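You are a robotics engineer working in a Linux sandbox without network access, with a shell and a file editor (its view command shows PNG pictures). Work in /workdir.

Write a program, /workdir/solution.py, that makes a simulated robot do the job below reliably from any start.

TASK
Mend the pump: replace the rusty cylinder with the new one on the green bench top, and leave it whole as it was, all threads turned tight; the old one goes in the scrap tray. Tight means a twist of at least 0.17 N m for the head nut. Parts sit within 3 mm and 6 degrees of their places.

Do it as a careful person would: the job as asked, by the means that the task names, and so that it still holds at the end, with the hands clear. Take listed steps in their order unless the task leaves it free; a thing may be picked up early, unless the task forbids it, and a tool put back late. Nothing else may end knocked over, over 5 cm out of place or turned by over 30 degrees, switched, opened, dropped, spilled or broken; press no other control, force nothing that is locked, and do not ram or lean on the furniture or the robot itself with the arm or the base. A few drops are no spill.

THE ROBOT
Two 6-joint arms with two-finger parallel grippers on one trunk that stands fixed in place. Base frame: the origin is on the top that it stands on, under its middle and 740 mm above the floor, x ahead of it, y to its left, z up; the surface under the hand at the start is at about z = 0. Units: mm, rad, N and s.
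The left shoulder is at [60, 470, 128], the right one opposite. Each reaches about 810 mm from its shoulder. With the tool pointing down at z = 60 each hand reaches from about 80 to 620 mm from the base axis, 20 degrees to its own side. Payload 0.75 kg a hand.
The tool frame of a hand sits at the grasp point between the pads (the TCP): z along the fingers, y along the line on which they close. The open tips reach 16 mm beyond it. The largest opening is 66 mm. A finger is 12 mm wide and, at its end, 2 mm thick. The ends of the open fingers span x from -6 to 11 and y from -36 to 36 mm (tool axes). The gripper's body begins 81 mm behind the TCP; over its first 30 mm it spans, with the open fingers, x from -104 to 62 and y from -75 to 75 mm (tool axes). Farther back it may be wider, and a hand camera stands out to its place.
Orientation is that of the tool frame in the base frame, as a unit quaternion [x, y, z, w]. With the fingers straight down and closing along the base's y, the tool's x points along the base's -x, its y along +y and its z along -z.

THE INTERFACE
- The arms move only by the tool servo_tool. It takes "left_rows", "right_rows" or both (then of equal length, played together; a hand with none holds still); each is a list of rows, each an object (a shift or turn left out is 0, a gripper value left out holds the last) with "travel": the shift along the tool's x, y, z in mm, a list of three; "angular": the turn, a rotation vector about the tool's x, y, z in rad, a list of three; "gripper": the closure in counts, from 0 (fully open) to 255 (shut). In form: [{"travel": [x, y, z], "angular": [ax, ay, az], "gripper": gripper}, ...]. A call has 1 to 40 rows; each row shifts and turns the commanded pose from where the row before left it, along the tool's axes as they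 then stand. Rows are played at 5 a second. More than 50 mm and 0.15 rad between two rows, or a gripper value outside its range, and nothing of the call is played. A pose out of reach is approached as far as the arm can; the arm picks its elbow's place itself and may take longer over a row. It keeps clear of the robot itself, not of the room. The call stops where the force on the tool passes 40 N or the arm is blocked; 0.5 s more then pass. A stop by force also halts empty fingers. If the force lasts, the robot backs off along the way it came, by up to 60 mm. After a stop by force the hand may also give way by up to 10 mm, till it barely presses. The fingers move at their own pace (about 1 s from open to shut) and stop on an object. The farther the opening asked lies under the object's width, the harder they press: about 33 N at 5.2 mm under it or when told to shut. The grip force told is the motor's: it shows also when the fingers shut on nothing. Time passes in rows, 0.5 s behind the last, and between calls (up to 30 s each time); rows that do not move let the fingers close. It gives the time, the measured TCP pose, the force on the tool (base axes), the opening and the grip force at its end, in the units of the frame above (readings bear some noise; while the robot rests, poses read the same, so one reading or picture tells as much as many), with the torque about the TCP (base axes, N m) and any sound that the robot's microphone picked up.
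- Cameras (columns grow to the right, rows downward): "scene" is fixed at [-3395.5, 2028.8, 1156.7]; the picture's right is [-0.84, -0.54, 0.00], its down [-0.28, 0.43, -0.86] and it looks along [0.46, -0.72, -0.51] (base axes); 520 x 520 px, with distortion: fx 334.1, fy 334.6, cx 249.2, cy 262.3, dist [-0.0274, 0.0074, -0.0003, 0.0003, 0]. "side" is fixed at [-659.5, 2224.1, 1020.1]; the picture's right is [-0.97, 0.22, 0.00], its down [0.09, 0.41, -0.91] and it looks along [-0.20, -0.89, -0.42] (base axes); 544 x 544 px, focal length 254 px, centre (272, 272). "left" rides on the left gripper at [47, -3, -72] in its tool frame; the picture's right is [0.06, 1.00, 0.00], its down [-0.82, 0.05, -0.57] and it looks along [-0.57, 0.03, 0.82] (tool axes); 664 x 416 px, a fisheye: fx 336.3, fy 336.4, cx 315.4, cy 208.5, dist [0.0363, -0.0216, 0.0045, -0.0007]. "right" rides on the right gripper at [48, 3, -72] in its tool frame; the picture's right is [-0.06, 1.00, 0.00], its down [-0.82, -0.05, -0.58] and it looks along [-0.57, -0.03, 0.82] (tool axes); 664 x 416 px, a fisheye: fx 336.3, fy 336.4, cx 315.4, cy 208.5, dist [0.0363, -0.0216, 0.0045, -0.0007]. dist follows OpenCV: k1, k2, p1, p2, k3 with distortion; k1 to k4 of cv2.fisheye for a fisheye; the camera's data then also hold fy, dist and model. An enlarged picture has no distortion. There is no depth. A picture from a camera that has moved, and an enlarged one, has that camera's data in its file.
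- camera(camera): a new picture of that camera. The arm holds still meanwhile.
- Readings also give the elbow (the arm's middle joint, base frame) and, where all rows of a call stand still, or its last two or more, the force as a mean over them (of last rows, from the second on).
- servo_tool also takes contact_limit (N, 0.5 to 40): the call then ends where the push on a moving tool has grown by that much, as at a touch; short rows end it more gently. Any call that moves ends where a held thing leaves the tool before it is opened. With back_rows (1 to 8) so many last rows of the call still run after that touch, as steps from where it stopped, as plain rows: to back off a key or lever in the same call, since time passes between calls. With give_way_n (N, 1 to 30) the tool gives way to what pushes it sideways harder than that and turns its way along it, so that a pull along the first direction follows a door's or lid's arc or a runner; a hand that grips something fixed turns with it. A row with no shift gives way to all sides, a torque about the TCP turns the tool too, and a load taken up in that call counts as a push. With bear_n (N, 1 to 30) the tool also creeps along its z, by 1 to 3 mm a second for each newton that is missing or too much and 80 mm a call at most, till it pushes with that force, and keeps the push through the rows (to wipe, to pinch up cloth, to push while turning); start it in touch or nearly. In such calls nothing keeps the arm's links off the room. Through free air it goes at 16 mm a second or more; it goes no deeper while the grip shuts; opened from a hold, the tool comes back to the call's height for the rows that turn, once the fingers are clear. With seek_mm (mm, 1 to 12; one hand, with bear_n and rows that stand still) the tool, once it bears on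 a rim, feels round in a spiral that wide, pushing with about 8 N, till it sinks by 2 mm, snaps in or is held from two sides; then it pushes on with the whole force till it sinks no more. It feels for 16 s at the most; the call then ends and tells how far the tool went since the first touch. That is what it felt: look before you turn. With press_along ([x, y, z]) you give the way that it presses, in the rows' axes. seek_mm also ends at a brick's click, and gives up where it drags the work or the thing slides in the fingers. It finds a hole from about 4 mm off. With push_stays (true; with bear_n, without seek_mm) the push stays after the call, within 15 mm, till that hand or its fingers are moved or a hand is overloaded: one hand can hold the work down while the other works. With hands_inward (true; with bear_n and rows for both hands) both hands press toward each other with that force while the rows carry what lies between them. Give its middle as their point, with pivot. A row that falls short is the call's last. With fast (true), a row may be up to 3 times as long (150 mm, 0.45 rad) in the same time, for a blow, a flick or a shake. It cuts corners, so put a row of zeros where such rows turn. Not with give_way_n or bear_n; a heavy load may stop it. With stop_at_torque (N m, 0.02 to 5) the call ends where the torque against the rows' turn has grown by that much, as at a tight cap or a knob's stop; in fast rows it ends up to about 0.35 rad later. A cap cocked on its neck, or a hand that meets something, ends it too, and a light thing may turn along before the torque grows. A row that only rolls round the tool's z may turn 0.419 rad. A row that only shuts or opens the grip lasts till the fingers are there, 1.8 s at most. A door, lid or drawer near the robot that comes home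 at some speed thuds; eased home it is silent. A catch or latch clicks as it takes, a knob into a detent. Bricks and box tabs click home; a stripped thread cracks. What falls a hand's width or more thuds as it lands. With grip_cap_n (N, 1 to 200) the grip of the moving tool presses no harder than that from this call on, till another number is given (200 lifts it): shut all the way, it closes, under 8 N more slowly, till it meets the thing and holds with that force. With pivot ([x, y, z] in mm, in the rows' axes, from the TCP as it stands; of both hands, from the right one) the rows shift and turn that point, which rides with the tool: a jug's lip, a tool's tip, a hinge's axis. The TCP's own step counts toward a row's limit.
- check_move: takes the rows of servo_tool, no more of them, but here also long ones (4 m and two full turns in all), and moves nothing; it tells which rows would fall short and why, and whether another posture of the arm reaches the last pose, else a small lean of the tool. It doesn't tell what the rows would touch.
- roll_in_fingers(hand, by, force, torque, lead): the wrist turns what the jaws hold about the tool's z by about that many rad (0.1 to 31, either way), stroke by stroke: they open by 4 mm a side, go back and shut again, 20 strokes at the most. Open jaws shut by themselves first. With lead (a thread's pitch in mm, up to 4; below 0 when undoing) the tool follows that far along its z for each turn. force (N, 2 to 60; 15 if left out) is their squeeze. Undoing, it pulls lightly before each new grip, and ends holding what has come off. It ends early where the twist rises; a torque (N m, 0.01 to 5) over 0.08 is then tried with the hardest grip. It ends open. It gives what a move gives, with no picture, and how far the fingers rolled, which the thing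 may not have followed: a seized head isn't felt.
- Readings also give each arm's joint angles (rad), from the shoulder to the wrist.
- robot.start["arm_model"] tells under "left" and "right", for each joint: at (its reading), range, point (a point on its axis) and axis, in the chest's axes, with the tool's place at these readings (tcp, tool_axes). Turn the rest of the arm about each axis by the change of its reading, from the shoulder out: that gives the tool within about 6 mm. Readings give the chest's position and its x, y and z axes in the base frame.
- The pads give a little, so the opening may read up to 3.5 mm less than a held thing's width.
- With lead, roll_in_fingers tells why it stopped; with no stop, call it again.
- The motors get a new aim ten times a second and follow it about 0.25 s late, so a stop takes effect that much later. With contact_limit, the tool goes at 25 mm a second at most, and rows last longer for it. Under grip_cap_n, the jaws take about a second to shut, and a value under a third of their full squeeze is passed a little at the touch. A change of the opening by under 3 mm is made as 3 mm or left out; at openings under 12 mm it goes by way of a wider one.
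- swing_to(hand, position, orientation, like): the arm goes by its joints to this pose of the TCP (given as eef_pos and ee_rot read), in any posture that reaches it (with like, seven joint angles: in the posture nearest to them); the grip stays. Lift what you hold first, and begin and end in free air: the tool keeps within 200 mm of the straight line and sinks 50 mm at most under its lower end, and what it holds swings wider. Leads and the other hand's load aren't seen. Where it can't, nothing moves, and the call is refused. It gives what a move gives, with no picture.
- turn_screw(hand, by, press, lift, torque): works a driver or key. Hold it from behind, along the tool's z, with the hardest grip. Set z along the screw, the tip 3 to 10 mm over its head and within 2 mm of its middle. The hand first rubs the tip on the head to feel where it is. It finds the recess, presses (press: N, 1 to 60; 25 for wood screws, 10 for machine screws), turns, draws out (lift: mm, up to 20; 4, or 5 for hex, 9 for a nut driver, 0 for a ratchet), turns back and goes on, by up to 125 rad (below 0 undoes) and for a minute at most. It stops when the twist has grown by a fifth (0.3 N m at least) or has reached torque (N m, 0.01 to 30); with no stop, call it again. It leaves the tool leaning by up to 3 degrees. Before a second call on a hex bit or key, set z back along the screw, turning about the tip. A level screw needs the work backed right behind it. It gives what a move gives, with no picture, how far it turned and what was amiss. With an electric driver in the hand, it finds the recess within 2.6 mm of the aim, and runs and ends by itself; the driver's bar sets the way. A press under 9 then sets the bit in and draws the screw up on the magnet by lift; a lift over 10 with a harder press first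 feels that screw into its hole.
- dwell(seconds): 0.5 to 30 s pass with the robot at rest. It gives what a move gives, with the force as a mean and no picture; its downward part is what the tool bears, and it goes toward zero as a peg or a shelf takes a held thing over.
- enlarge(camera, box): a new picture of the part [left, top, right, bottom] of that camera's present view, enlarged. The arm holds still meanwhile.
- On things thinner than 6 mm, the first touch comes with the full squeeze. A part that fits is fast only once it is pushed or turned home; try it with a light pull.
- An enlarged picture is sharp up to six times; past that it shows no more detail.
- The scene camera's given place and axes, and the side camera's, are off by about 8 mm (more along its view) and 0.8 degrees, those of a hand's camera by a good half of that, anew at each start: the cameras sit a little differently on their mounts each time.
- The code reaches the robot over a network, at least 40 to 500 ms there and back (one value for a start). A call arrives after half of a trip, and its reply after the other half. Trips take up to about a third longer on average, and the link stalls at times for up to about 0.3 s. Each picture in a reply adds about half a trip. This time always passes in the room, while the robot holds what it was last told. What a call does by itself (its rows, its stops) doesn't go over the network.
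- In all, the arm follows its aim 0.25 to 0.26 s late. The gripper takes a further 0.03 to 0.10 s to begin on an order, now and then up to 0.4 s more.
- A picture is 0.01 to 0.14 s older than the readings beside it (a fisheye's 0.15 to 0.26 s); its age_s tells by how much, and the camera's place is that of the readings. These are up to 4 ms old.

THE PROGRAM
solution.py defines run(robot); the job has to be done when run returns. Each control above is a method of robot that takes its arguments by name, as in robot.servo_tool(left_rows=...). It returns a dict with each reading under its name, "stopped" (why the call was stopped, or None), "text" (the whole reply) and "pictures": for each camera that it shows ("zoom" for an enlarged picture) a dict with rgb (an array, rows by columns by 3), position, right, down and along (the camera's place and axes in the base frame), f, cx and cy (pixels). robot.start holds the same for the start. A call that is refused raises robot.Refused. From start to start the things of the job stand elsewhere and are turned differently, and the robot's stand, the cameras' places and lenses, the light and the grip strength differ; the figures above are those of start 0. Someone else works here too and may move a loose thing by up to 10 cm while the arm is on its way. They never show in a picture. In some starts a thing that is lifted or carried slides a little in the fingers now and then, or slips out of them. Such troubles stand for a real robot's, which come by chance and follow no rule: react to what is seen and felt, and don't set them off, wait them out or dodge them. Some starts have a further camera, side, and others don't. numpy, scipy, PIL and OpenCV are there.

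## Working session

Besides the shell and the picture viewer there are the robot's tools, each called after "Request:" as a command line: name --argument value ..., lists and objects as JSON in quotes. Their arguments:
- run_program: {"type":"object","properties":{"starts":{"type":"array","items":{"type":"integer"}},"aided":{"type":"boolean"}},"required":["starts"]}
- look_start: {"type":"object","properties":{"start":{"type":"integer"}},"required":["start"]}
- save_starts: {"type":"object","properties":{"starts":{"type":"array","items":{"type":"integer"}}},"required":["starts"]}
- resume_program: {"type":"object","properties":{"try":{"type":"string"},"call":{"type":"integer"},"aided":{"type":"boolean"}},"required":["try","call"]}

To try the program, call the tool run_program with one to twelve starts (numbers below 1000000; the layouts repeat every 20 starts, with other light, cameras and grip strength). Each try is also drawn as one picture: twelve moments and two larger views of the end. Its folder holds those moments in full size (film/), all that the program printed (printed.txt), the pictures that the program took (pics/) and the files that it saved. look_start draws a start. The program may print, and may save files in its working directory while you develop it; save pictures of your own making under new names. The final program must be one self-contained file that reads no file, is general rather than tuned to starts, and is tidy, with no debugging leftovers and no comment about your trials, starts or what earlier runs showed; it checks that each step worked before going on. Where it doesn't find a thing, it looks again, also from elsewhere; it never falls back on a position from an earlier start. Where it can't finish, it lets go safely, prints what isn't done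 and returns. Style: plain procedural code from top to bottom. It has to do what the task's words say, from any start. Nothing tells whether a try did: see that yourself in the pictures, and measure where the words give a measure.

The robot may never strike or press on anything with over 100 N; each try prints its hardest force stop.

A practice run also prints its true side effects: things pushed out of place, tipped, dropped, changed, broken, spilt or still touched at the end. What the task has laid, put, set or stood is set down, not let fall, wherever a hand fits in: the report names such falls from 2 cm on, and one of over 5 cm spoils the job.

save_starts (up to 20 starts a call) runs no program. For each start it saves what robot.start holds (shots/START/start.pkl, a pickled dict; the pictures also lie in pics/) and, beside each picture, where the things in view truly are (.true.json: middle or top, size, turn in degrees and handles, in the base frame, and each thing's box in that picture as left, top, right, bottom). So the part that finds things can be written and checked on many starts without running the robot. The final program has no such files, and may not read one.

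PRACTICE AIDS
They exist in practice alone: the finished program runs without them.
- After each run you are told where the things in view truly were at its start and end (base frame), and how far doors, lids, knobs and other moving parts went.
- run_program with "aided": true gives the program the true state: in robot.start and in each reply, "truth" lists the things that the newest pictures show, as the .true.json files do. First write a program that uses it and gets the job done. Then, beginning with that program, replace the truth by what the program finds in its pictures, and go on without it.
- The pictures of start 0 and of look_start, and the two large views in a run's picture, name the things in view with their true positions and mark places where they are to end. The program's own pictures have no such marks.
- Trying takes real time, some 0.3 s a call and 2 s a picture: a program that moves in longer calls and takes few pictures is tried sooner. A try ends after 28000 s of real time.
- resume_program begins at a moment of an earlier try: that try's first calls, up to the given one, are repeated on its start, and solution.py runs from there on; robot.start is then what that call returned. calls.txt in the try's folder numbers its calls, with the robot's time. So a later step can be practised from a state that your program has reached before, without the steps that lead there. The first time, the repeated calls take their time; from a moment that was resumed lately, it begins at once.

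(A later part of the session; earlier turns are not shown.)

```bash
cd /workdir; cat src/f_survey.py src/f_tfind.py
```

```text
# ---------------------------------------------------------------- the bench

CELL = 5
CELLS = np.stack(np.meshgrid(span(380, CELL) + 60, span(680, CELL), 0, indexing="ij"), -1)[:, :, 0]
HAND_BODY = np.array([(0, -45, -100, 36), (0, 45, -100, 36), (45, 0, -82, 20), (-78, 0, -110, 32), (-40, 0, -125, 32),
                      (0, 0, -150, 42), (0, 0, -205, 45)])


def colours(picture, points):
    """The colours at which points show; black where they do not."""
    pixels = project(picture, carry(inv(picture["eye"]), points))
    seen = in_view(picture, pixels)
    column, row = np.moveaxis(np.rint(pixels * seen[..., None]).astype(int), -1, 0)
    seen = seen & (picture["open"][row, column] > 0)
    return cv2.medianBlur(picture["rgb"], 5)[row, column] * seen[..., None].astype(float)


def greenness(picture):
    """How much greener than red each cell of the bench shows."""
    red, green, blue = np.moveaxis(colours(picture, CELLS), -1, 0)
    return green / (red + 1) * (green > 1.03 * blue) * (green > 30)


def map_bench(arm, pictures, things=()):
    """Note the cells that show bare or lie under things, and for each cell the distance to whatever else there is."""
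    bench, greens = arm["bench"], np.array([greenness(picture) for picture in pictures])
    if "green" not in arm:
        arm["green"] = np.percentile(greens[greens > 0], 85)
    bench["bare"] |= (greens > 0.88 * arm["green"]).any(0)
    for shape in things:
        bench["bare"] |= gap_to(shape, CELLS + (0, 0, 2)) < 22
    whole = cv2.morphologyEx(bench["bare"].astype(np.uint8), cv2.MORPH_CLOSE, np.ones((7, 7)))
    rear, front = np.flatnonzero(whole.sum(1) * CELL > 250)[[0, -1]]
    whole[front - 2:] = False
    whole[:rear + 2] = np.abs(CELLS[0, :, 1] - from_base(arm, np.eye(4))[1, 3]) > 90
    bench["free"] = cv2.distanceTransform(np.pad(whole, 1), cv2.DIST_L2, 5)[1:-1, 1:-1] * CELL
    bench["places"] = CELLS[rear + 10::3, ::3].reshape(-1, 3)
    bench["edge"], bench["wall"] = CELLS[[rear, front], 0, 0]


def free_at(arm, points):
    """How far points are from what is unknown, which counts as tall."""
    free = arm["bench"]["free"]
    cells = np.rint((points[..., :2] - CELLS[0, 0, :2]) / CELL).astype(int).clip(0, np.subtract(free.shape, 1))
    return free[cells[..., 0], cells[..., 1]]


def room_at(arm, points, *but):
    """How far points are from all things; each collision makes an arm keep farther from what is unknown."""
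    gaps = [gap_to(shape, points) for shape in present(arm["scene"], *but)]
    return np.min([free_at(arm, points) - 8 * arm["stops"], *gaps], 0)


def hand_balls(opening):
    """The hand as balls in the tool's axes: middles and radii."""
    tip = np.array([(x, y, TIP, 0) for x in (-1.2, 3.7, 8.7) for y in (0, 2.5)])
    root = np.array([(x, y, -45, 0) for x in (-24, 0, 22) for y in (6, 30)])
    finger = np.vstack([*np.linspace(tip, root, 7), (0, 24, -62, 26)]) + (0, opening / 2, 0, 0)
    return np.vstack([finger, finger * (1, -1, 1, 1), HAND_BODY])


def headroom(balls, poses):
    """How far above the bench balls that ride with the tool are at each of its poses."""
    return (carry(poses, balls[:, :3])[..., 2] - 1.15 * balls[:, 3]).min(-1)


def room_for(arm, balls, poses, *but):
    """How much room balls that ride with the tool have at each of its poses."""
    return (room_at(arm, carry(np.array(poses), balls[:, :3]), *but) - balls[:, 3]).min(1)


def rustiness(scene, pictures, side):
    """How much redder than green the wall of a head's cylinder shows."""
    wall = post(0, side * HEAD_Y, 27.8, range(CYLINDER_Z + 6, PLATE_Z - 8, 4))
    seen = np.vstack([colours(picture, wall[~hidden(wall, picture["eye"][:3, 3], present(scene))])
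                      for picture in pictures])
    seen = seen[seen.any(1)]
    return np.median((seen[:, 0] - seen[:, 1]) / seen.sum(1))


# ---------------------------------------------------------------- getting about

def from_base(arm, pose):
    return nudge(arm["calibration"][:6]) @ pose


def outwards(arm, places):
    """The level way from the shoulder to places."""
    return (places - carry(from_base(arm, np.eye(4)), arm["points"][0])) * (1, 1, 0)


def from_shoulder(arm, places):
    return norm(outwards(arm, places), axis=-1)


def heading(arm, pose):
    """The yaw of a pose, counted without a jump through all that the wrist can turn to."""
    return (yaw_of(pose) + arm["side"] + np.pi) % (2 * np.pi) - np.pi - arm["side"]


def between(arm, start, end):
    """Evenly spaced poses from one pose to another, turning the way that the wrist can."""
    yaws = heading(arm, start), heading(arm, end)
    first, last = (stepped(pose, np.eye(6)[5] * -yaw) for pose, yaw in zip((start, end), yaws))
    step = gap(first, last)
    count = int(max(norm(step[:3]) / 30, norm(step[3:]) / 0.12, abs(yaws[1] - yaws[0]) / 0.12)) + 1
    return [stepped(stepped(first, step * share), np.eye(6)[5] * np.interp(share, (0, 1), yaws))
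            for share in np.linspace(0, 1, count + 1)]


def balls_with(shape, grip, opening):
    """The hand with a part in it."""
    return np.vstack([hand_balls(opening), np.pad(carry(grip, shape["corners"]), ((0, 0), (0, 1)))])


def balls_of(arm):
    return balls_with(arm["load"], arm["grip"], arm["opening"]) if arm["load"] else hand_balls(66)


def raised(arm, pose, height):
    """A pose lifted to a height; far out the tool gets so high only if it leans."""
    if height <= pose[2, 3]:
        return pose
    pose = shifted(pose, z=height - pose[2, 3])
    axis = np.cross(outwards(arm, pose[:3, 3]), (0, 0, 1))
    for lean in (0, 0.15, 0.3, 0.45):
        leaned = stepped(pose, np.r_[0, 0, 0, lean * axis / norm(axis)])
        if joints_for(arm, shifted(leaned, z=15), arm["zero"]) is not None:
            return leaned
    return pose


def route(arm, start, end, balls, *but):
    """Poses that lead up, across and down again, clear of the wall and no higher than things are in the way."""
    if norm(end[:2, 3] - start[:2, 3]) < 20 and norm(gap(start, end)[3:]) < 0.2:
        return [end]
    for height in range(110, 300, 15):
        across = np.array(between(arm, raised(arm, start, height), raised(arm, end, height)))
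        front = (carry(across, balls[:, :3])[..., 0] + balls[:, 3]).max(1)
        across[:, 0, 3] -= (front + 18 - arm["bench"]["wall"]).clip(0)
        if room_for(arm, balls, across, *but).min() > 17:
            break
    return [*across, end]


def reachable(arm, poses):
    """Whether the hand gets through the poses, with its forearm off the things and clear of the robot itself."""
    path = joint_path(arm, poses, 45)
    if path is None:
        return False
    elbow, _, wrist = carry(from_base(arm, np.eye(4)), chain(arm, path[-1])[2][2:5])
    if min(gap_to(shape, np.linspace(elbow, wrist, 8)).min() for shape in present(arm["scene"])) < 45:
        return False
    rows = rows_through(arm, path[::-(len(path) // 12 + 1)][::-1], most=(1e3, 9))
    try:
        return "fall short" not in arm["robot"].check_move(**{arm["name"] + "_rows": rows})["text"]
    except arm["robot"].Refused:
        return False


def travel(arm, pose, pace=35, opening=None):
    move(arm, *route(arm, tool_pose(arm), pose, balls_of(arm)), pace=pace, opening=opening)


def stand_by(arm):
    """Take the hand up and out to its own side; where no straight way leads there, rear up and go by the joints."""
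    pose = from_base(arm, hand_at((230, arm["side"] * 340, 320), -arm["side"] * 0.6))
    if norm(gap(tool_pose(arm), pose)[:3]) > 25:
        way = route(arm, tool_pose(arm), pose, balls_of(arm))
        path = joint_path(arm, way, 45)
        if path is None:
            path = joint_path(arm, way[:1], 30) or [arm["joints"]]
            reared = path[-1] - np.eye(6)[1] * np.clip(path[-1][1] + 0.3, 0, 0.6)
            path += [*np.linspace(path[-1], reared, 10), *np.linspace(reared, joints_for(arm, pose, arm["zero"]), 30)]
        follow(arm, path)


def survey(arm):
    """Learn where the camera sits on the hand and the hand against the pump, and picture this side of the bench."""
    side = arm["side"]
    mounted = find_mount(arm, arm["robot"].start["pictures"][arm["name"]])
    for x, y, yaw in ((150, 190, 1.57), (170, 130, 1.2), (220, 200, 1.57), (130, 90, 0)):
        move(arm, hand_at((x, side * y, 325), -side * yaw), pace=45)
        picture = snapshot(arm)
        mounted = mounted or find_mount(arm, picture)
        place_eye(arm, picture)
        if mounted and find_pump(arm, picture):
            break
    else:
        raise Trouble(f"the {arm['name']} hand does not find the pump")
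    pictures = []
    for x, y, z, yaw in ((0, 170, 290, 1.57), (-10, 130, 290, 0.8), (-25, 110, 300, 0)):
        move(arm, hand_at((x, side * y, z), -side * yaw), pace=45)
        pictures.append(look(arm, wide=True))
    for x, y, yaw, lean in ((60, 260, 0, -0.4), (220, 200, 0, 0), (275, 400, 1, -0.2), (190, 300, 2.6, 0)):
        move(arm, from_base(arm, hand_at((x, side * y, 320), -side * yaw, lean)), pace=45)
        pictures.append(look(arm))
    stand_by(arm)
    return pictures


def look_around(arms, point, distances, count):
    """Pictures of a point from sides that lie as far apart as the hands' reach allows."""
    pictures = []
    for arm in sorted(arms, key=lambda arm: from_shoulder(arm, point)):
        sight = np.array((0.55, -0.25, 0.8) if arm["load"] else (0, -0.22, 1))
        poses = np.vstack([pose_of(point) @ ROUND[::2] @ hand_at((0, 0, 0), 0, lean)
                           @ pose_of(-carry(arm["mount"], sight * distance))
                           for distance in distances for lean in (-0.15, 0.1, 0.4, 0.7)])
        eyes = (poses @ arm["mount"])[:, :3, 3]
        blind = room_at(arm, np.linspace(point, eyes, 24)[2:]).min(0) <= 0
        worth = (room_for(arm, balls_of(arm), poses) > 20) * (1 - 0.7 * blind) * np.repeat([1, 0.7], len(poses) // 2)
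        worth *= DICE.uniform(0.8, 1, len(poses))
        apart = 400 - 0.1 * norm(poses[:, :3, 3] - tool_pose(arm)[:3, 3], axis=1)
        while len(pictures) < count and (apart * worth > 20).any():
            index = (apart * worth).argmax()
            worth[index] = 0
            if joints_for(arm, poses[index], arm["zero"]) is not None:
                stand_by(arm["other"])
                if reachable(arm, route(arm, tool_pose(arm), poses[index], balls_of(arm))):
                    travel(arm, poses[index], 45, None if arm["load"] else 66)
                    pictures.append(look(arm))
                    map_bench(arm, pictures[-1:])
                    apart = np.minimum(apart, norm(eyes - eyes[index], axis=1))
    return pictures


# ---------------------------------------------------------------- finding things

DIRECTIONS = Rotation.create_group("I").apply([[0.3, 0.1, 0.95]] * 60)


def outline_table(shape):
    """Points on a thing's outline as it shows from each direction, in an order that spreads the first few as well."""
    shape, table = {**shape, "pose": pose_of((0, 0, -shape["middle"])), "tumbled": True}, []
    for eye in 300 * DIRECTIONS:
        edges = outline(shape, eye)
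        edges = edges[~hidden(edges[:, :3], eye, [shape])]
        table.append(edges[(np.arange(60) * 0.618 % 1 * len(edges)).astype(int)])
    return np.array(table, np.float32)


def edge_maps(picture, reach, warm):
    """For each of eight directions, how clearly such an edge lies within reach of a pixel, over what is usual there."""
    if picture.get("maps for") != (reach, warm):
        doubled, maps = edge_directions(picture, 0.3), []
        red, green, blue = np.moveaxis(cv2.blur(picture["rgb"], (3, 3)).astype(float), -1, 0)
        if warm:
            doubled = doubled * cv2.dilate(1.0 * (blue < 0.5 * red - 8) * (red > 0.9 * green), np.ones((7, 7)))[..., None]
        clear = norm(doubled, axis=2) + 1e-6
        for angle in np.arange(8) * np.pi / 4:
            match = clear * ((doubled @ (np.cos(angle), np.sin(angle))) / clear).clip(0) ** 3
            match = cv2.GaussianBlur(cv2.dilate(match, np.ones((reach, reach))), (0, 0), 0.4 * reach)
            maps.append(np.rint(120 * (match - cv2.blur(match, (31, 31))) * picture["open"]).astype(np.int8))
        picture["maps"], picture["maps for"] = np.array(maps), (reach, warm)
    return picture["maps"]


def evidence(pictures, shape, poses, count, reach):
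    """How well the pictures bear out each of many poses of a thing's middle."""
    total = []
    for part in np.array_split(poses, 1 + len(poses) * count // 100000):
        total.append(np.zeros(len(part)))
        for picture in pictures:
            view = (inv(picture["eye"]) @ part).astype(np.float32)
            towards = np.einsum("nji,nj->ni", view[:, :3, :3], -view[:, :3, 3])
            edges = shape["table"][(towards @ DIRECTIONS.T).argmax(1), :count]
            pixels, along = edge_pixels(picture, carry(view, edges[..., :3]), edges[..., 3:] @ view[:, :3, :3].mT)
            seen = in_view(picture, pixels)
            column, row = np.moveaxis(np.rint(pixels * seen[..., None]).astype(int), -1, 0)
            direction = np.rint(np.arctan2(along[..., 1], along[..., 0]) * 8 / np.pi).astype(int) % 8
            total[-1] += (edge_maps(picture, reach, "warm" in shape)[direction, row, column] * seen).mean(1)
    return np.concatenate(total)


def jolted(poses, shift, turn):
    """Poses moved at random, each about its own origin."""
    new = poses.copy()
    new[:, :3, :3] = Rotation.from_rotvec(DICE.normal(0, 1, (len(poses), 3)) * turn).as_matrix() @ poses[:, :3, :3]
    new[:, :3, 3] += DICE.normal(0, 1, (len(poses), 3)) * shift
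    return new


def ledges(shape):
    """Points on the upper sides of a thing."""
    corners = carry(shape["pose"], shape["corners"])
    points = grid(*map(np.arange, corners.min(0), corners.max(0) + 1, (CELL, CELL, 3)), 0, 0, 0)[:, :3]
    return points[(gap_to(shape, points) < 1) & (gap_to(shape, points + (0, 0, 3)) >= 1)]


def resting_poses(scene, shape, point, spread):
    """Random poses of a thing's middle in which it lies near a point, on the bench or on the known things."""
    count = int(20000 + 1200 * spread)
    feet = np.vstack([CELLS.reshape(-1, 3), *map(ledges, present(scene, shape))])
    odds = (1 + (norm((feet - point)[:, :2], axis=1) / spread) ** 2) ** -3
    feet = DICE.choice(feet, count, p=odds / odds.sum())
    poses = np.array([pose_of(turn=(roll, 0, 0)) for roll in (0, 0, np.pi / 2, np.pi)])[DICE.integers(4, size=count)]
    poses = jolted(jolted(poses, 0, DICE.choice([0, 0.25], (count, 1))), (2, 2, 0), (0, 0, 9))
    corners = shape["corners"][ConvexHull(shape["corners"]).vertices] - (0, 0, shape["middle"])
    depth = -(poses[:, 2, :3] @ corners.T).min(1) * np.where(feet[:, 2] > 30, DICE.uniform(0.1, 1.2, count), 1)
    poses[:, :3, 3] += feet + np.outer(depth, (0, 0, 1))
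    return poses


def poses_about(shape, pose, shift, turn, count=2000):
    """Random poses of a thing's middle round a pose of the thing."""
    return jolted(np.tile(pose @ pose_of((0, 0, shape["middle"])), (count, 1, 1)), shift, turn)


def vacant(scene, shape, poses):
    """Whether a thing's middle can have these poses, for all that is known of the other things."""
    cores, taken = carry(poses, shape["core"][None] - (0, 0, shape["middle"]))[:, 0], []
    for other in present(scene, shape):
        taken.append(gap_to(other, cores) < -1.5)
        if other["kind"] == shape["kind"]:
            taken.append(norm(poses[:, :3, 3] - middle_of(other), axis=1) < 15)
    return ~np.any(taken, 0)


def distinct(poses, merits, count, apart):
    """The best poses, no two of them alike."""
    marks = np.c_[poses[:, :3, 3], apart * 1.5 * poses[:, :3, 2]]
    merits, chosen = merits.copy(), []
    while len(chosen) < count and merits.max() > -np.inf:
        chosen.append(merits.argmax())
        merits[norm(marks - marks[chosen[-1]], axis=1) < apart] = -np.inf
    return poses[chosen]


def pick_out(pictures, scene, shape, poses):
    """Refine the likeliest of many poses of a lost thing's middle; gives the fits, the best first."""
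    size = np.ptp(shape["corners"], axis=0).max()
    poses = poses[vacant(scene, shape, poses) & ((poses[:, 2, 2] > 0.98) | (shape["kind"] != "tray"))]
    shape = {**shape, "table": outline_table(shape), "tumbled": True}
    poses = poses[np.argsort(-evidence(pictures, shape, poses, 12, 7))[:len(poses) // 15]]
    poses = distinct(poses, evidence(pictures, shape, poses, 40, 7), 150, 6 + size / 12)
    for reach, keep in ((5, 40), (3, 8)):
        for shift in np.array([0.7, 0.5, 0.5, 0.3, 0.3, 0.2]) * reach:
            tries = np.vstack([poses, jolted(np.tile(poses, (30, 1, 1)), shift, 2.5 * shift / size)])
            merits = evidence(pictures, shape, tries, 60, reach).reshape(-1, len(poses))
            poses = tries[merits.argmax(0) * len(poses) + np.arange(len(poses))]
        poses = distinct(poses, merits.max(0), keep, 6 + size / 8)
    fits = []
    for pose in poses:
        shape["pose"] = pose @ pose_of((0, 0, -shape["middle"]))
        found = fit(pictures, [shape], present(scene), pose, [3, 3, 3, *[8 / size] * 3])
        found["share"] += 0.1 * ("mirrors" in shape)
        found.update(pose=found["motion"] @ shape["pose"], merit=found["count"] * (found["share"] - 0.4))
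        found["part"] = found["count"] / len(outline(shape, pictures[0]["eye"][:3, 3])) / len(pictures)
        if vacant(scene, shape, (found["motion"] @ pose)[None]) and lowest(shape, found["pose"]) > -9:
            fits.append(found)
    return sorted(fits, key=lambda found: -found["merit"])


def look_closely(arms, shape, pose, pictures):
    """Check from near by whether a lost thing lies about at a pose, and note how it lies."""
    scene, middle = arms[0]["scene"], middle_of(shape, pose)
    near = look_around(arms, middle, (230, 300), 3)
    poses = np.vstack([resting_poses(scene, shape, middle, 8), poses_about(shape, pose, 3, 0.08)])
    for found in pick_out(near if len(near) > 1 else near + pictures, scene, shape, poses)[:1]:
        say("closely", shape["kind"], len(near), f"{found['share']:.2f} {found['part']:.2f}", middle_of(shape, found["pose"]).round(), round(np.degrees(tilt_of(found["pose"]))))  # DEV
        truth(LAST[0], shape)  # DEV
        likely = len(near) > 1 and free_at(arms[0], middle_of(shape, found["pose"])) > 0
        if found["share"] > (0.55 if likely else 0.7) and found["part"] > 0.22:
            least_turned = min(found["pose"] @ shape["twins"], key=lambda pose: norm(gap(shape["pose"], pose)[3:]))
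            shape.update(pose=least_turned, state="loose")
            come_to_rest(shape, 0.11)
            trace("found", DEV["arm"], (near or pictures)[-1], "", [shape])  # DEV
    return shape["state"] == "loose"


def hunt(arms, shape, point):
    """Search the bench and the pump round a point for a lost thing; gives whether it is found."""
    scene, tried = arms[0]["scene"], []
    pictures = look_around(arms, point * (1, 1, 0.3), (400, 320), 4)
    perched = np.vstack([poses_about(shape, shape["seat"], (3, 3, 20), 0.1),
                         poses_about(shape, shape["seat"], (30, 25, 15), 0.4, 100000),
                         poses_about(shape, shifted(shape["pose"], z=-30), (15, 15, 30), 0.2, 10000)])
    guesses = [guess for poses in (resting_poses(scene, shape, point, 220), perched) if pictures
               for guess in pick_out(pictures, scene, shape, poses)]
    for guess in sorted(guesses, key=lambda guess: -guess["merit"]):
        middle = middle_of(shape, guess["pose"])
        say("  guess", shape["kind"], len(pictures), f"{guess['share']:.2f} {guess['part']:.2f}", middle.round(), round(np.degrees(tilt_of(guess["pose"]))))  # DEV
        if len(tried) < 3 and guess["share"] > 0.5 and all(norm(middle - other) > 25 for other in tried):
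            tried.append(middle)
            if look_closely(arms, shape, guess["pose"], pictures):
                return True
    return False


def hunt_everywhere(arms, shape):
    """Search all parts of the bench for a lost thing, the nearest first."""
    points = carry(from_base(arms[0], np.eye(4)), block((0, 290), (-270, 0, 270), [0]))
    for point in sorted(points, key=lambda point: norm(point - middle_of(shape))):
        if hunt(arms, shape, point):
            return
    raise Trouble(f"the {shape['kind']} is not found")


def see_standing(scene, pictures, shape):
    """Search pictures of the whole bench for a thing that stands upright on it; gives whether it is found."""
    places = CELLS[(np.abs(CELLS[..., 1]) < 520) & (gap_to(scene["body"], CELLS + (0, 0, 4)) > 20)]
    places = np.repeat(places, 8 if len(shape["twins"]) < len(ROUND) else 1, 0)
    poses = np.tile(pose_of((0, 0, shape["middle"])), (len(places), 1, 1))
    poses[:, :3, 3] += places
    for found in pick_out(pictures, scene, shape, jolted(poses, 0, (0, 0, 9))):
        say("  standing", shape["kind"], f"{found['share']:.2f} {found['count']}", middle_of(shape, found["pose"]).round(), round(np.degrees(tilt_of(found["pose"]))))  # DEV
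        shape["pose"] = found["pose"]
        come_to_rest(shape, 0.2)
        if agrees(found) and found["count"] > 100 and not shape["tumbled"] and abs(lowest(shape)) < 15:
            shape.update(state="loose", pose=shifted(shape["pose"], z=-lowest(shape)))
            return True
    return False
```

```bash
cd /workdir; cat src/g_handle.py
```

```text
# ---------------------------------------------------------------- handling parts

PAD_X = 3.5


def pinch(shape, lean=0):
    """The tool's usual pose on a part, in the part's axes; a nut lies on the axis of the wrist."""
    return hand_at((0, 0, shape["pinch"]), 0, lean) @ pose_of((0 if shape["kind"] == "nut" else -PAD_X, 0, -TIP))


def ajar(width):
    return min(width + 14, 66)


def backed(tool, distance):
    return tool @ pose_of((0, 0, -distance))


def with_load(arm, pose):
    return pose @ inv(arm["grip"])


def unsettle(arm):
    arm["aim doubt"] = np.maximum(arm["aim doubt"], 0.008)


def approach(arm, shape, hold):
    """The way from where the hand is to a hold on a part."""
    tool = shape["pose"] @ hold
    return [*route(arm, tool_pose(arm), backed(tool, 80), hand_balls(66)), tool]


def close_in(arm, shape, hold, width):
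    """Bring the open fingers round a part, looking on the way whether it is still there."""
    stand_by(arm["other"])
    for distance, pace in ((80, 35), (28, 14)):
        travel(arm, backed(shape["pose"] @ hold, distance), pace, ajar(width))
        look(arm) if shape["state"] == "fixed" else confirm(arm, shape)
    target = shape["pose"] @ hold
    move(arm, backed(target, 24), backed(target, 4), pace=8)
    settle(arm, backed(target, 4))
    move(arm, target, pace=3, free=target[2, 3] > 50)
    say("close in", shape["kind"], mm(gap(target, tool_pose(arm))))  # DEV


def grab(arm, shape, hold, width):
    """Shut the fingers on a part, and see that they stop at its width."""
    set_fingers(arm, 0)
    say("grab", shape["kind"], arm["opening"])  # DEV
    if abs(arm["opening"] - width) > (1.3 if shape["kind"] == "gasket" else 2.8):
        set_fingers(arm, ajar(width))
        lose(shape)
        raise Setback(f"the {shape['kind']} is not gripped")
    grip = inv(tool_pose(arm)) @ shape["pose"]
    grip[1, 3] -= (grip @ hold @ (PAD_X, 0, TIP, 1))[1]
    arm["load"], arm["grip"], arm["held at"], shape["state"] = shape, grip, arm["opening"], "held"
    unsettle(arm)


def lift_off(arm):
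    """Raise the held part straight up until it is clear of the studs or the bench."""
    tool, bottom = tool_pose(arm), lowest(arm["load"], tool_pose(arm) @ arm["grip"])
    move(arm, shifted(tool, z=6), pace=2.5)
    if bottom > CYLINDER_Z - 10:
        move(arm, shifted(tool, z=max(STUD_TOP + 12 - bottom, 12)), pace=6)
    else:
        move(arm, backed(shifted(tool, z=6), 24 + 100 * (1 + tool[2, 2])), pace=6)
    check_grip(arm)


def pick_up(arm, shape, hold, width=None):
    close_in(arm, shape, hold, width or shape["width"])
    grab(arm, shape, hold, width or shape["width"])
    lift_off(arm)


def press_to(arm, pose, beyond, pace=2.5):
    """Lower the load to a pose and aim a little beyond; gives by how much it stays short."""
    target = with_load(arm, pose)
    move(arm, shifted(target, z=-beyond), pace=pace, free=False)
    say("   press", mm(gap(target, tool_pose(arm))), slack(arm))  # DEV
    return (tool_pose(arm) @ arm["grip"])[2, 3] - pose[2, 3]


def let_go(arm):
    """Stop pressing and open the fingers."""
    move(arm, tool_pose(arm), free=False)
    load, arm["load"] = arm["load"], None
    load["pose"], load["state"] = tool_pose(arm) @ arm["grip"], "loose"
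    set_fingers(arm, arm["opening"] + 16)
    unsettle(arm)


def draw_back(arm, distance=70):
    move(arm, backed(tool_pose(arm), 30), backed(tool_pose(arm), distance), pace=12)


def free_places(arm, shape, hold, lying=np.eye(4), user=None):
    """Poses on the bench for a part that is to lie so, the best first: near, with room, and in the user's reach."""
    lying = shifted(lying, *-middle_of(shape, lying)[:2], -lowest(shape, lying))
    radius = norm(carry(lying, shape["corners"])[:, :2], axis=1).max()
    places = arm["bench"]["places"]
    distance, room = from_shoulder(user or arm, places), room_at(arm, places + (0, 0, 5)) - radius
    forearm = places - outwards(user or arm, places) * np.linspace(0.15, 1 - 170 / distance, 10)[..., None]
    good = (np.abs(distance - 390) < 170) & (room > 6) & (free_at(arm, forearm).min(0) > 30)
    places, room, distance = places[good], room[good], distance[good]
    start = shape["pose"] @ hold
    below = np.min([gap_to(other, np.linspace(start[:3, 3] * (1, 1, 0), places, 6) + (0, 0, 3)).min(0)
                    for other in present(arm["scene"], shape, arm["scene"]["body"])], 0)
    costs = norm((places - start[:3, 3])[:, :2], axis=1) + 0.7 * (radius + 15 - below).clip(0)
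    costs += (arm["bench"]["edge"] + 170 - places[:, 0]).clip(0) + 2 * (distance - 480).clip(0)
    options = []
    for turn in ROUND[::2]:
        poses = np.tile(turn @ lying, (len(places), 1, 1))
        poses[:, :3, 3] += places
        spare = spare_reach(arm, shifted(poses @ hold, z=50))
        least = np.min([room, spare, room_for(arm, hand_balls(66), poses @ hold, shape)], 0)
        swing = abs(heading(arm, poses[0] @ hold) - heading(arm, start)) if len(poses) else 0
        options += zip((costs + 0.4 * (35 - least).clip(0) ** 2 + 15 * swing)[least > 6], poses[least > 6])
    return [pose for _, pose in sorted(options, key=lambda option: option[0])]


def deliverable(arm, shape, hold, pose):
    """Whether the hand can carry a part from where it is to a pose."""
    start, end = backed(shape["pose"] @ hold, 30), pose @ hold
    if joints_for(arm, end, arm["zero"]) is None or room_for(arm, hand_balls(66), [backed(end, 70)], shape) < 0:
        return False
    way = route(arm, start, shifted(end, z=35), balls_with(shape, inv(hold), 66), shape)
    return reachable(arm, [*route(arm, tool_pose(arm), start, hand_balls(66)), *way, end, backed(end, 70), end])


def first_deliverable(arm, shape, hold, poses):
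    return next((pose for pose in poses[:12] + poses[12:120:3] + poses[120::30] if deliverable(arm, shape, hold, pose)), None)


def set_down(arm, pose):
    """Lower the held part from above a pose until it rests there, and leave it."""
    load = arm["load"]
    check_grip(arm)
    move(arm, with_load(arm, shifted(pose, z=7)), pace=6)
    for depth in (2, 5, 8, 12):
        if press_to(arm, pose, depth) + depth > 1.5:
            break
    let_go(arm)
    draw_back(arm)
    if load["tumbled"]:
        come_to_rest(load, np.pi if load["kind"] == "pipe" and lowest(load) > CYLINDER_Z else 0.3)
    confirm(arm, load)


def bring_over(arm, pose, height=35):
    travel(arm, with_load(arm, shifted(pose, z=height)), pace=25)


def put_on(arm, seat, entry, beyond=3, watch=None):
    """Lower the held part onto its seat; its origin is at the height entry when it meets what guides it."""
    load, above = arm["load"], shifted(seat, z=entry - seat[2, 3])
    for _ in range(4):
        for height in (20, 5):
            move(arm, with_load(arm, shifted(above, z=height)), pace=6)
            check_grip(arm, watch and watch())
        settle(arm, with_load(arm, shifted(above, z=4)), 0.4)
        say("  above", mm(gap(with_load(arm, shifted(above, z=4)), tool_pose(arm))))  # DEV
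        press_to(arm, shifted(above, z=-4), 1, pace=1.5)
        check_grip(arm, watch and watch())
        if load["pose"][2, 3] < entry - 1.5 and tilt_of(load["pose"]) < 0.04:
            for push in (beyond, beyond + 5):
                if press_to(arm, seat, push, pace=3) < 2.5:
                    return
        move(arm, shifted(tool_pose(arm), z=max(entry + 8 - (tool_pose(arm) @ arm["grip"])[2, 3], 5)), pace=5)
    raise Setback(f"the {load['kind']} does not go on")


def leave_seated(arm):
    """Let go of a part on its seat, and look that it stays there."""
    load = arm["load"]
    let_go(arm)
    draw_back(arm)
    load["pose"] = upright(load["seat"][:3, 3], yaw_of(load["pose"]))
    confirm(arm, load)
    truth(LAST[0], load)  # DEV
    if not seated(load):
        raise Setback(f"the {load['kind']} does not sit right")


def face(arm, shape):
    """Of an upright part's like poses take one in which the hand gets at it; gives whether there is one."""
    poses, hold, balls = shape["pose"] @ shape["twins"], pinch(shape), hand_balls(ajar(shape["width"]))
    rooms = np.min([room_for(arm, balls, backed(poses @ hold, distance), shape) for distance in (0, 25, 50)], 0)
    for index in np.argsort(-4 * shape["twins"][:, 0, 0] - rooms.clip(max=12)):
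        if not shape["tumbled"] and rooms[index] > 2:
            if reachable(arm, approach(arm, {**shape, "pose": poses[index]}, hold)):
                shape["pose"] = poses[index]
                return True
    return False


# ---------------------------------------------------------------- parts that lie badly

LEANS = span(np.pi, np.pi / 24)[1:]


def holds_on(arm, shape):
    """The holds on a part that leave the hand room, in its axes: tool poses, widths, and what speaks against each."""
    spins = shape["twins"]
    if shape["kind"] == "pipe":
        spins = np.array([pose_of(turn=(spin, 0, 0)) @ turn for spin in LEANS[::2] for turn in TWOFOLD])
    lines = [(spin, shape["width"], 0) for spin in spins]
    if "thickness" in shape:
        lines += [(pose_of(turn=(side * np.pi / 2, 0, 0)), shape["thickness"], 10) for side in (-1, 1)]
    if "ends" in shape:
        at, width = shape["ends"]
        lines += [(turn @ upright((at, 0, 0), side * np.pi / 2), width, 8) for turn in TWOFOLD for side in (-1, 1)]
    steps = grid(span(shape["corners"][:, 0].max() // 40 * 30, 30), 0, (-1, 2, 5, 8, 12), 0, LEANS, 0)
    ways = np.array([hand_at((x, 0, 0), 0, lean) @ pose_of((-PAD_X, 0, depth - TIP)) for x, _, depth, _, lean, _ in steps])
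    alone, found = {**shape, "pose": np.eye(4)}, []
    for turn, width, dislike in lines:
        holds, balls = shifted(turn @ ways, z=shape["middle"]), hand_balls(ajar(width))
        tools = shape["pose"] @ holds
        good = (tools[:, 2, 2] < -0.45) & (np.abs(tools[:, 2, 1]) < 0.72) & (headroom(balls, tools) > -1)
        good[good] = gap_to(alone, carry(holds[good], hand_balls(width + 5)[:, :3])).min(1, initial=9) > 0
        if good.any():
            tools = tools[good]
            room = np.min([room_for(arm, balls, backed(tools, distance), shape) for distance in (0, 25, 50)], 0)
            costs = dislike + 0.2 * np.abs(steps[good, 0]) - 0.8 * steps[good, 2] - room.clip(max=12)
            costs += 15 * np.abs(tools[:, 2, 1]) + 20 * (1 + tools[:, 2, 2])
            found += [(hold, width, cost) for hold, cost in zip(holds[good][room > 1], costs[room > 1])]
    return found


def set_right(arms, shape, up, places):
    """Take a part however it lies and set it down, with its axis up as near to plumb as a hand can turn it.

    The function places gives the poses to choose from for an arm, a hold and a way to lie. Gives whether it was done.
    """
    found = holds_on(arms[0], shape)
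    if not found:
        return False
    for arm in arms:
        stand_by(arm)
    holds, widths, costs = map(np.array, zip(*found))
    tools = np.array([pose_of(turn=(roll, 0, 0)) @ hand_at((0, 0, 0), 0, lean)
                      for roll in (0, -0.75, 0.75) for lean in LEANS[(LEANS > -0.8) & (LEANS < 1.6)]])
    lying = tools @ inv(holds)[:, None]
    plumb = lying[..., 2, :3] @ up
    either = "reversible" in shape or not up[2]
    room = np.array([headroom(hand_balls(ajar(width)), tools) for width in widths]) - np.array([lowest(shape, row) for row in lying])
    costs = costs[:, None] + 70 * np.arccos((np.abs(plumb) if either else plumb).clip(-1, 1))
    costs += 40 * np.abs(tools[:, 2, 1]) + 20 * (1 + tools[:, 2, 2]) - room.clip(max=4) + DICE.uniform(0, 3, room.shape)
    gets_at, failed = {}, np.zeros((2, *room.shape))
    for hold, tool in np.argwhere(room > -0.5)[np.argsort(costs[room > -0.5])]:
        for index, arm in enumerate(arms):
            if failed[index, :, tool].sum() > 1 or failed[index, hold].sum() > 3 or failed.sum() > 40 or arm["load"]:
                continue
            if (index, hold) not in gets_at:
                gets_at[index, hold] = (joints_for(arm, shape["pose"] @ holds[hold], arm["zero"]) is not None
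                                        and reachable(arm, approach(arm, shape, holds[hold])))
            if gets_at[index, hold]:
                place = first_deliverable(arm, shape, holds[hold], places(arm, holds[hold], lying[hold, tool]))
                failed[index, hold, tool] = 1
                if place is not None:
                    say("set right", shape["kind"], arm["name"], "width", widths[hold], "pick", np.degrees(tilt_of(shape["pose"] @ holds[hold])).round() - 180, "set", np.degrees(tilt_of(tools[tool])).round() - 180, "tilt", np.degrees(tilt_of(shape["pose"])).round(), "to", np.degrees(tilt_of(place)).round(), place[:3, 3].round(), "fails", failed.sum() - 1)  # DEV
                    pick_up(arm, shape, holds[hold], widths[hold])
                    if shape["tumbled"] and place[2, 3] < CYLINDER_Z:
                        place = place @ holds[hold] @ arm["grip"]
                        place = shifted(place, z=-lowest(shape, place))
                    bring_over(arm, place)
                    set_down(arm, place)
                    stand_by(arm)
                    return True
    return False


def rearrange(user, shape):
    """Let either hand bring a part to a free place on the bench, and as near to upright as it can, for the user."""
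    up = np.eye(3)[1 if shape["kind"] == "pipe" else 2]
    for next_user in (user, None) if shape["tumbled"] else (user,):
        if set_right((user, user["other"]), shape, up,
                     lambda arm, hold, lying: free_places(arm, shape, hold, lying, next_user)):
            return
    lose(shape)
    raise Setback(f"the {shape['kind']} lies where no hand gets at it")


def uncover(arm, shape):
    """Put aside what has fallen on a part."""
    for other in present(arm["scene"], shape):
        points = outline({**other, "tumbled": True}, np.array([0, 0, 1e4]))[:, :3]
        under = min(gap_to(shape, points - (0, 0, depth)).min() for depth in (0, 2, 4)) < -1
        if under and "width" in other and other["state"] == "loose" and middle_of(other)[2] > middle_of(shape)[2] + 2:
            rearrange(arm, other)


def make_ready(arm, shape):
    """See that a hand can take a part by its usual hold."""
    for _ in range(4):
        if shape["state"] == "fixed" or shape.get("screwed"):
            return
        uncover(arm, shape)
        if face(arm, shape):
            return
        rearrange(arm, shape)
    raise Setback(f"the {shape['kind']} does not come to lie right")
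```

```bash
cd /workdir; cat src/h_steps.py; cat dev/full.py
```

```text
# ---------------------------------------------------------------- nuts

STROKE = 3.8
SNUG, TIGHT = 0.08, 0.27


def rolls(angle):
    """Rows that turn the wrist alone, anticlockwise seen from above."""
    count = int(abs(angle) / 0.41) + 1
    return [{"angular": [0, 0, -angle / count]}] * count


def turn_wrist(arm, rows, **options):
    """Play rows that only roll and grip."""
    arm["aim"] = arm["aim"] - np.eye(6)[5] * sum(row["angular"][2] for row in rows if "angular" in row)
    send(arm, rows, **options)


def rolls_to(arm, yaw):
    return rolls(yaw - heading(arm, tool_pose(arm)))


def first_yaw(arm):
    """Where an undoing stroke begins; the strokes keep the hand's bracket away from the trunk."""
    return -STROKE / 2 - 0.37 * arm["side"]


def on_stud(arm, nut, height):
    """A nut's pose so high over its seat, turned so that the camera sees the pump."""
    return upright(nut["seat"][:3, 3] + (0, 0, height), -arm["side"] * np.pi / 2)


def centre_on(arm, nut):
    """Set the open fingers round a nut on its stud."""
    target = nut["pose"] @ pinch(nut)
    turn_wrist(arm, rolls_to(arm, heading(arm, target)))
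    move(arm, target, pace=5)
    look(arm)
    truth(LAST[0], nut)  # DEV
    settle(arm, target)


def unscrew(arm, nut):
    """Turn a nut off its stud, and end holding it above."""
    nut["pose"], nut["state"] = upright(nut["pose"][:3, 3], first_yaw(arm)), "fixed"
    close_in(arm, nut, pinch(nut), nut["width"])
    nut["state"], loose = "loose", counts(nut["width"] + 10)
    for strokes in (11, 3, 3):
        for _ in range(strokes):
            turn_wrist(arm, [{"gripper": 255}, *rolls(STROKE), {}, {"gripper": loose}, *rolls(-STROKE)])
        nut["pose"] = on_stud(arm, nut, THREAD)
        centre_on(arm, nut)
        grab(arm, nut, pinch(nut), nut["width"])
        held = tool_pose(arm)
        move(arm, shifted(held, z=5), pace=2, free=False)
        say("  pull", mm(gap(held, tool_pose(arm))), slack(arm))  # DEV
        if tool_pose(arm)[2, 3] > held[2, 3] + 2.5:
            nut["screwed"] = False
            lift_off(arm)
            return
        let_go(arm)
        move(arm, on_stud(arm, nut, THREAD / 2) @ pinch(nut), pace=5)
        turn_wrist(arm, rolls_to(arm, first_yaw(arm)))
    raise Setback("a nut does not come off")


def start_nut(arm, nut):
    """Set the held nut on its stud and run it down to about a turn above its seat."""
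    bring_over(arm, on_stud(arm, nut, STUD_TOP - NUT_Z), 20)
    put_on(arm, on_stud(arm, nut, THREAD), STUD_TOP, 1)
    let_go(arm)
    nut["screwed"], nut["twists"], loose = True, [], counts(nut["width"] + 10)
    for stroke in range(10):
        if stroke % 3 == 0:
            nut["pose"] = on_stud(arm, nut, THREAD - PITCH * (stroke + 0.5) * STROKE / (2 * np.pi))
            centre_on(arm, nut)
        if stroke < 9:
            turn_wrist(arm, [*rolls_to(arm, first_yaw(arm) + STROKE), {"gripper": 255}])
            turn_wrist(arm, [*rolls(-STROKE), {}, {"gripper": loose}], stop_at_torque=0.2)


def twist(arm):
    """The torque with which the work resists a clockwise turn of the wrist."""
    name, reply = arm["name"], arm["reply"]
    return -Rotation.from_quat(reply[name + "_ee_rot"]).as_matrix()[:, 2] @ reply[name + "_ft_torque"]


def tighten(arm, nut, goal):
    """Turn a nut on in small steps until the twist is so much over that of free running, and look that it is down."""
    twists, rise, snug = nut["twists"], 0, bool(nut["twists"])
    for _ in range(5):
        turn_wrist(arm, rolls_to(arm, first_yaw(arm) + STROKE))
        set_fingers(arm, 0)
        while rise < goal and heading(arm, tool_pose(arm)) > first_yaw(arm):
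            turn_wrist(arm, rolls(-0.07 if snug or rise > 0.16 else -0.15 if rise > 0.07 else -0.3))
            twists.append(twist(arm))
            rise = np.mean(twists[-2:]) - min(np.median(twists[:9]), 0.1)
        say("tighten", np.round(twists, 2), arm["opening"])  # DEV
        set_fingers(arm, nut["width"] + 16)
        if rise >= goal:
            draw_back(arm, 45)
            nut["pose"] = on_stud(arm, nut, 0)
            if spot([look(arm)], arm["scene"], nut) and seated(nut):
                return
            break
    nut["pose"] = on_stud(arm, nut, 0)
    raise Setback("a nut does not draw down")


# ---------------------------------------------------------------- the steps

PIPE_LEAN = 0.25


def fetch(arm, shape):
    """Pick a part up by its usual hold."""
    make_ready(arm, shape)
    if shape.get("screwed"):
        unscrew(arm, shape)
    else:
        pick_up(arm, shape, pinch(shape))


def on_pump(shape):
    return shape["state"] != "riding" and carry(shape["pose"], shape["corners"])[:, 2].max() > CYLINDER_Z + 5


def put_aside(arm, shape):
    if shape.get("screwed"):
        shape["pose"] = on_stud(arm, shape, 0)
    make_ready(arm, shape)
    if on_pump(shape):
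        place = first_deliverable(arm, shape, pinch(shape), free_places(arm, shape, pinch(shape)))
        if place is None:
            raise Trouble(f"there is no free place for the {shape['kind']}")
        fetch(arm, shape)
        bring_over(arm, place)
        set_down(arm, place)


def pipe_rests(side, lying):
    """The poses of the pipe with its bar across the nuts of a head."""
    return [shifted(turn @ lying, *((0, side * HEAD_Y, NUT_Z + NUT_H + 5) - (turn @ lying)[:3, 3])) for turn in TWOFOLD]


def park_pipe(near, far):
    """Pull the pipe out of both ports, or take it from where it has fallen, and hang it on the good head's nuts."""
    pipe, side = far["scene"]["pipe"], far["side"]
    rest = pipe_rests(side, np.eye(4))[0]
    for _ in range(4):
        miss = np.abs(pipe["pose"][:3, 3] - rest[:3, 3])
        if not pipe["tumbled"] and (miss < (20, 10, 4)).all() and abs(pipe["pose"][1, 0]) < 0.3:
            return
        if seated(pipe):
            pipe["pose"] = upright(pipe["pose"][:3, 3], -side * np.pi / 2)
            pick_up(far, pipe, pinch(pipe, PIPE_LEAN))
            move(far, shifted(tool_pose(far), y=side * 50, z=10))
            bring_over(far, rest, 12)
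            set_down(far, rest)
        elif not set_right((far, near), pipe, np.eye(3)[2], lambda arm, hold, lying: pipe_rests(side, lying)):
            rearrange(far, pipe)
    raise Setback("the pipe does not come to hang")


def strip_head(near, far):
    """Put the parts above the rusty cylinder on the bench."""
    scene, side = near["scene"], near["side"]
    for name in (("nut", side, -1), ("nut", side, 1), *((kind, side) for kind in ("cover", "gasket", "valve", "plate"))):
        if on_pump(scene[name]):
            put_aside(near, scene[name])


def scrap_cylinder(near, far):
    """Take the rusty cylinder off its piston and stand it in the tray."""
    old, tray = near["scene"]["cylinder", near["side"]], near["scene"]["tray"]
    if (np.abs(carry(inv(tray["pose"]), middle_of(old))) < (35, 25, 36)).all():
        return
    make_ready(near, old)
    poses = upright((*tray["pose"][:2, 3], 4)) @ ROUND
    rooms = room_for(near, hand_balls(66), poses @ pinch(old), old)
    order = np.argsort([abs(heading(near, pose)) - room for pose, room in zip(poses, rooms.clip(max=20))])
    place = first_deliverable(near, old, pinch(old), list(poses[order]))
    if place is None:
        raise Trouble("the tray is out of reach")
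    fetch(near, old)
    bring_over(near, place, 90)
    confirm(near, tray)
    set_down(near, upright((*tray["pose"][:2, 3], 4), yaw_of(place)))


def cylinder_way(arm, seat):
    """A cylinder comes down beside the studs and passes between them, with the fingers above their tops."""
    beside = shifted(seat, y=arm["side"] * 75)
    return [shifted(beside, z=STUD_TOP + 20 - CYLINDER_Z), shifted(beside, z=68), shifted(seat, z=68)]


def plan_cylinder(arms, new):
    """Choose the hand, its lean and its yaws with which the new cylinder gets from the bench onto the piston."""
    options = []
    for arm in () if new["tumbled"] else arms:
        for lean in (0, 0.2, 0.35, 0.5, 0.6):
            hold = pinch(new, lean)
            seat = upright(new["seat"][:3, 3], -arm["side"] * 0.6 * (lean > 0))
            way = [pose @ hold for pose in (*cylinder_way(arm, seat), seat)]
            if any(joints_for(arm, pose, arm["joints"]) is None for pose in way):
                continue
            poses = upright(new["pose"][:3, 3]) @ ROUND
            rooms = room_for(arm, hand_balls(66), poses @ hold, new)
            for index in np.argsort([5 * abs(heading(arm, pose) + arm["side"]) for pose in poses] - rooms.clip(max=35)):
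                start = shifted(poses[index] @ hold, z=30)
                if rooms[index] > 0 and joints_for(arm, start, arm["joints"]) is not None and reachable(arm, [
                        *approach(arm, {**new, "pose": poses[index]}, hold),
                        *route(arm, start, way[0], balls_with(new, inv(hold), 66), new), *way[1:]]):
                    options.append((min(rooms[index], 20) - 30 * lean + 5 * (arm is arms[0]), arm, hold, poses[index], seat))
                    say("  option", arm["name"], lean, round(rooms[index]), round(np.degrees(yaw_of(poses[index]))))  # DEV
                    break
    return max(options, key=lambda option: option[0])[1:] if options else None


def fit_cylinder(near, far):
    """Bring the new cylinder onto the piston."""
    new = near["scene"]["new"]
    if seated(new):
        return
    uncover(near, new)
    plan = plan_cylinder((near, far), new)
    if plan is None:
        rearrange(near, new)
        raise Setback("the new cylinder had to be stood elsewhere")
    arm, hold, new["pose"], seat = plan
    pick_up(arm, new, hold)
    first, *way = cylinder_way(arm, seat)
    bring_over(arm, first, 0)
    for pose in way:
        check_grip(arm)
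        move(arm, with_load(arm, pose), pace=12)
    put_on(arm, seat, PISTON_TOP - 1)
    leave_seated(arm)
    move(arm, shifted(tool_pose(arm), y=arm["side"] * 50, z=60))


def build_head(near, far):
    """Put the valve plate, the valve, the gasket and the cover back."""
    for kind, entry in (("plate", STUD_TOP - 1), ("valve", PLATE_Z + 4), ("gasket", STUD_TOP - 1), ("cover", STUD_TOP - 5)):
        shape = near["scene"][kind, near["side"]]
        if shape["state"] != "riding" and not seated(shape):
            fetch(near, shape)
            bring_over(near, upright((*shape["seat"][:2, 3], entry)), 20)
            put_on(near, shape["seat"], entry)
            leave_seated(near)
        if kind in ("cover", "gasket") and shape["state"] == "loose":
            shape["state"] = "fixed"


def fit_nuts(near, far):
    """Bring both nuts down on the cover before either is made tight."""
    for end, goal in ((-1, SNUG), (1, TIGHT), (-1, TIGHT)):
        nut = near["scene"]["nut", near["side"], end]
        reached = nut.get("reached", 0)
        if reached < goal:
            nut["reached"] = 0
            if reached:
                close_in(near, nut, pinch(nut), nut["width"])
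            else:
                fetch(near, nut)
                start_nut(near, nut)
            tighten(near, nut, goal)
            nut["reached"] = goal


def watch_pipe(arm):
    """Two pictures of the ports from either side of the pump."""
    side, pictures = arm["side"], []
    views = [hand_at((-90, side * 200, 300), -side * 1.15, 0.55), hand_at((110, side * 200, 300), -side * 2.1, 0.5)]
    for view in sorted(views, key=lambda view: norm(gap(tool_pose(arm), view)[:3])):
        if norm(gap(tool_pose(arm), view)[:3]) > 20:
            move(arm, *between(arm, tool_pose(arm), view), pace=45)
        pictures.append(look(arm))
    return pictures


def fit_pipe(near, far):
    """One hand brings the pipe over the ports while the other watches its legs."""
    scene, side = far["scene"], far["side"]
    pipe = scene["pipe"]
    ports = np.array([scene["gasket", end]["pose"][:2, 3] for end in (side, -side)])
    seat = upright((*ports.mean(0), PIPE_Z), np.arctan2(*(ports[1] - ports[0])[::-1]))
    if seated(pipe):
        return
    park_pipe(near, far)
    pipe["pose"] = max(pipe["pose"] @ TWOFOLD, key=lambda pose: pose[0, 0])
    pick_up(far, pipe, pinch(pipe, PIPE_LEAN))
    high = shifted(seat, z=STUD_TOP + 22 + LEG - PIPE_Z)
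    bring_over(far, shifted(high, y=side * 50), 0)
    move(far, with_load(far, high))
    put_on(far, seat, PORT_TOP + LEG, 12, lambda: watch_pipe(near))
    let_go(far)
    draw_back(far)
    pipe["pose"] = seat
    if not (spot(watch_pipe(near), scene, pipe) and seated(pipe)):
        lose(pipe)
        raise Setback("the pipe does not sit right")


# ---------------------------------------------------------------- the job

def withdraw(arm):
    """Take a hand out of whatever it was at."""
    tool = tool_pose(arm)
    if tool[2, 3] < 280 and min(room_for(arm, balls_of(arm), [tool]), headroom(balls_of(arm), tool)) < 20:
        if arm["load"]:
            lift_off(arm)
        else:
            set_fingers(arm, min(arm["opening"] + 14, 66))
            follow(arm, joint_path(arm, [backed(tool, 50)], 12) or [arm["joints"]] * 2)
    stand_by(arm)


def lay_down(arm):
    """Put down what a hand holds, as level as it can be without a new grip."""
    load, hold = arm["load"], inv(arm["grip"])
    check_grip(arm)
    if load["kind"] == "pipe" and not load["tumbled"]:
        places = pipe_rests(-rusty_side(arm["scene"]), np.eye(4))
    else:
        places = free_places(arm, load, hold, hand_at((0, 0, 0)) @ arm["grip"] if load["tumbled"] else np.eye(4))
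    place = first_deliverable(arm, load, hold, places)
    if place is None:
        raise Trouble(f"there is no free place for the {load['kind']}")
    bring_over(arm, place)
    set_down(arm, place)


def find_again(arms, shape):
    """Search for a lost thing; a gasket or a valve may be hidden by the part that fell with it."""
    scene, point = arms[0]["scene"], middle_of(shape)
    mate = scene.get(({"gasket": "cover", "valve": "plate"}.get(shape["kind"]), arms[0]["side"]))
    if shape["kind"] == "gasket" and seated(mate):
        shape.update(pose=mate["pose"], state="loose", tumbled=False)
    elif not hunt(arms, shape, point):
        covered = mate and (shape["kind"] == "gasket" or mate["tumbled"])
        if covered:
            point = middle_of(mate)
            rearrange(arms[0], mate)
        if not (covered and hunt(arms, shape, point)):
            hunt_everywhere(arms, shape)
    if mate and norm(middle_of(shape) - middle_of(shape, mate["pose"])) < 2 and not (shape["tumbled"] or mate["tumbled"]):
        stack(*((shape, mate) if shape["kind"] == "gasket" else (mate, shape)))
    if shape["kind"] == "nut":
        shape["screwed"] = on_pump(shape) and norm((shape["pose"] - shape["seat"])[:2, 3]) < 3


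def recover(arms):
    """Get both hands clear, put what they hold where nothing lost may lie, and find all that is lost."""
    things = sorted(arms[0]["scene"].values(), key=lambda shape: shape["kind"] in ("gasket", "valve"))
    for arm in arms:
        withdraw(arm)
    for arm in arms:
        if arm["load"]:
            for shape in things:
                if shape["state"] == "lost":
                    hunt(arms, shape, middle_of(shape))
            stand_by(arm["other"])
            lay_down(arm)
    for shape in things:
        if shape["state"] == "lost":
            find_again(arms, shape)
    for arm in arms:
        stand_by(arm)


def persist(step, arms):
    """Do a step, and after each setback take it up again from how things then are.

    The step is given the arm near the rusty head and then the far one.
    """
    arms = sorted(arms, key=lambda arm: arm["side"] != rusty_side(arm["scene"]))
    for attempt in range(10):
        try:
            if attempt:
                recover(arms)
            return step(*arms)
        except Setback as setback:
            print(f"Setback: {setback}.")
            say("SETBACK", step.__name__, setback)  # DEV
            checkpoint(f"call{DEV['calls']}", arms)  # DEV
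    raise Trouble("there were too many setbacks")


def take_stock(*arms):
    """Find the pump, its rusty head, the tray and the new cylinder."""
    scene, views = arms[0]["scene"], []
    for arm in arms:
        stand_by(arm)
    for arm in arms:
        views.append(survey(arm))
        map_bench(arm, views[-1], [scene["body"]])
    set_origin(arms[0])  # DEV
    old = scene["cylinder", max((-1, 1), key=lambda side: rustiness(scene, views[0] + views[1], side))]
    old["warm"] = True
    for name, shape in (("tray", tray_shape(np.eye(4))), ("new", {**cylinder_shape(old["seat"]), "mirrors": True})):
        scene[name], shape["state"] = shape, "lost"
        if not any(see_standing(scene, pictures, shape) for pictures in (views[0] + views[1], *views)):
            hunt_everywhere(arms, shape)
        map_bench(arms[0], [], [shape])


def new_arms(robot):
    scene = whole_pump()
    bench = {"bare": np.zeros(CELLS.shape[:2], bool), "free": np.zeros(CELLS.shape[:2]), "wall": np.inf}
    arms = [new_arm(robot, name, scene, bench) for name in ("left", "right")]
    arms[0]["other"], arms[1]["other"] = arms[::-1]
    DEV["arms"] = arms  # DEV
    return arms


def clear_hand(arm):
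    """Take a hand away from the work; what it still holds goes to a free place, or else down until it touches."""
    for attempt in range(3):
        try:
            withdraw(arm)
            if arm["load"] and attempt == 0:
                lay_down(arm)
            elif arm["load"]:
                rows = rows_through(arm, joint_path(arm, [shifted(tool_pose(arm), z=-300)], 10) or [])
                note_readings(arm, arm["robot"].servo_tool(**{arm["name"] + "_rows": rows[:40]}, contact_limit=12))
                arm["aim"] = arm["joints"]
                let_go(arm)
            return withdraw(arm)
        except Exception as error:
            print(f"The {arm['name']} hand is not yet clear: {error}.")


def run(robot):
    arms = new_arms(robot)
    steps = [take_stock, park_pipe, strip_head, scrap_cylinder, fit_cylinder, build_head, fit_nuts, fit_pipe]
    try:
        while steps:
            persist(steps[0], arms)
            checkpoint(steps[0].__name__, arms)  # DEV
            del steps[0]
        print("The pump is mended.")
    except Exception as error:
        say(traceback.format_exc())  # DEV
        print(f"Stopped: {error}. Not done: " + ", ".join(step.__name__.replace("_", " ") for step in steps) + ".")
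    for arm in arms:
        clear_hand(arm)


def main(robot):
    job(robot)
```

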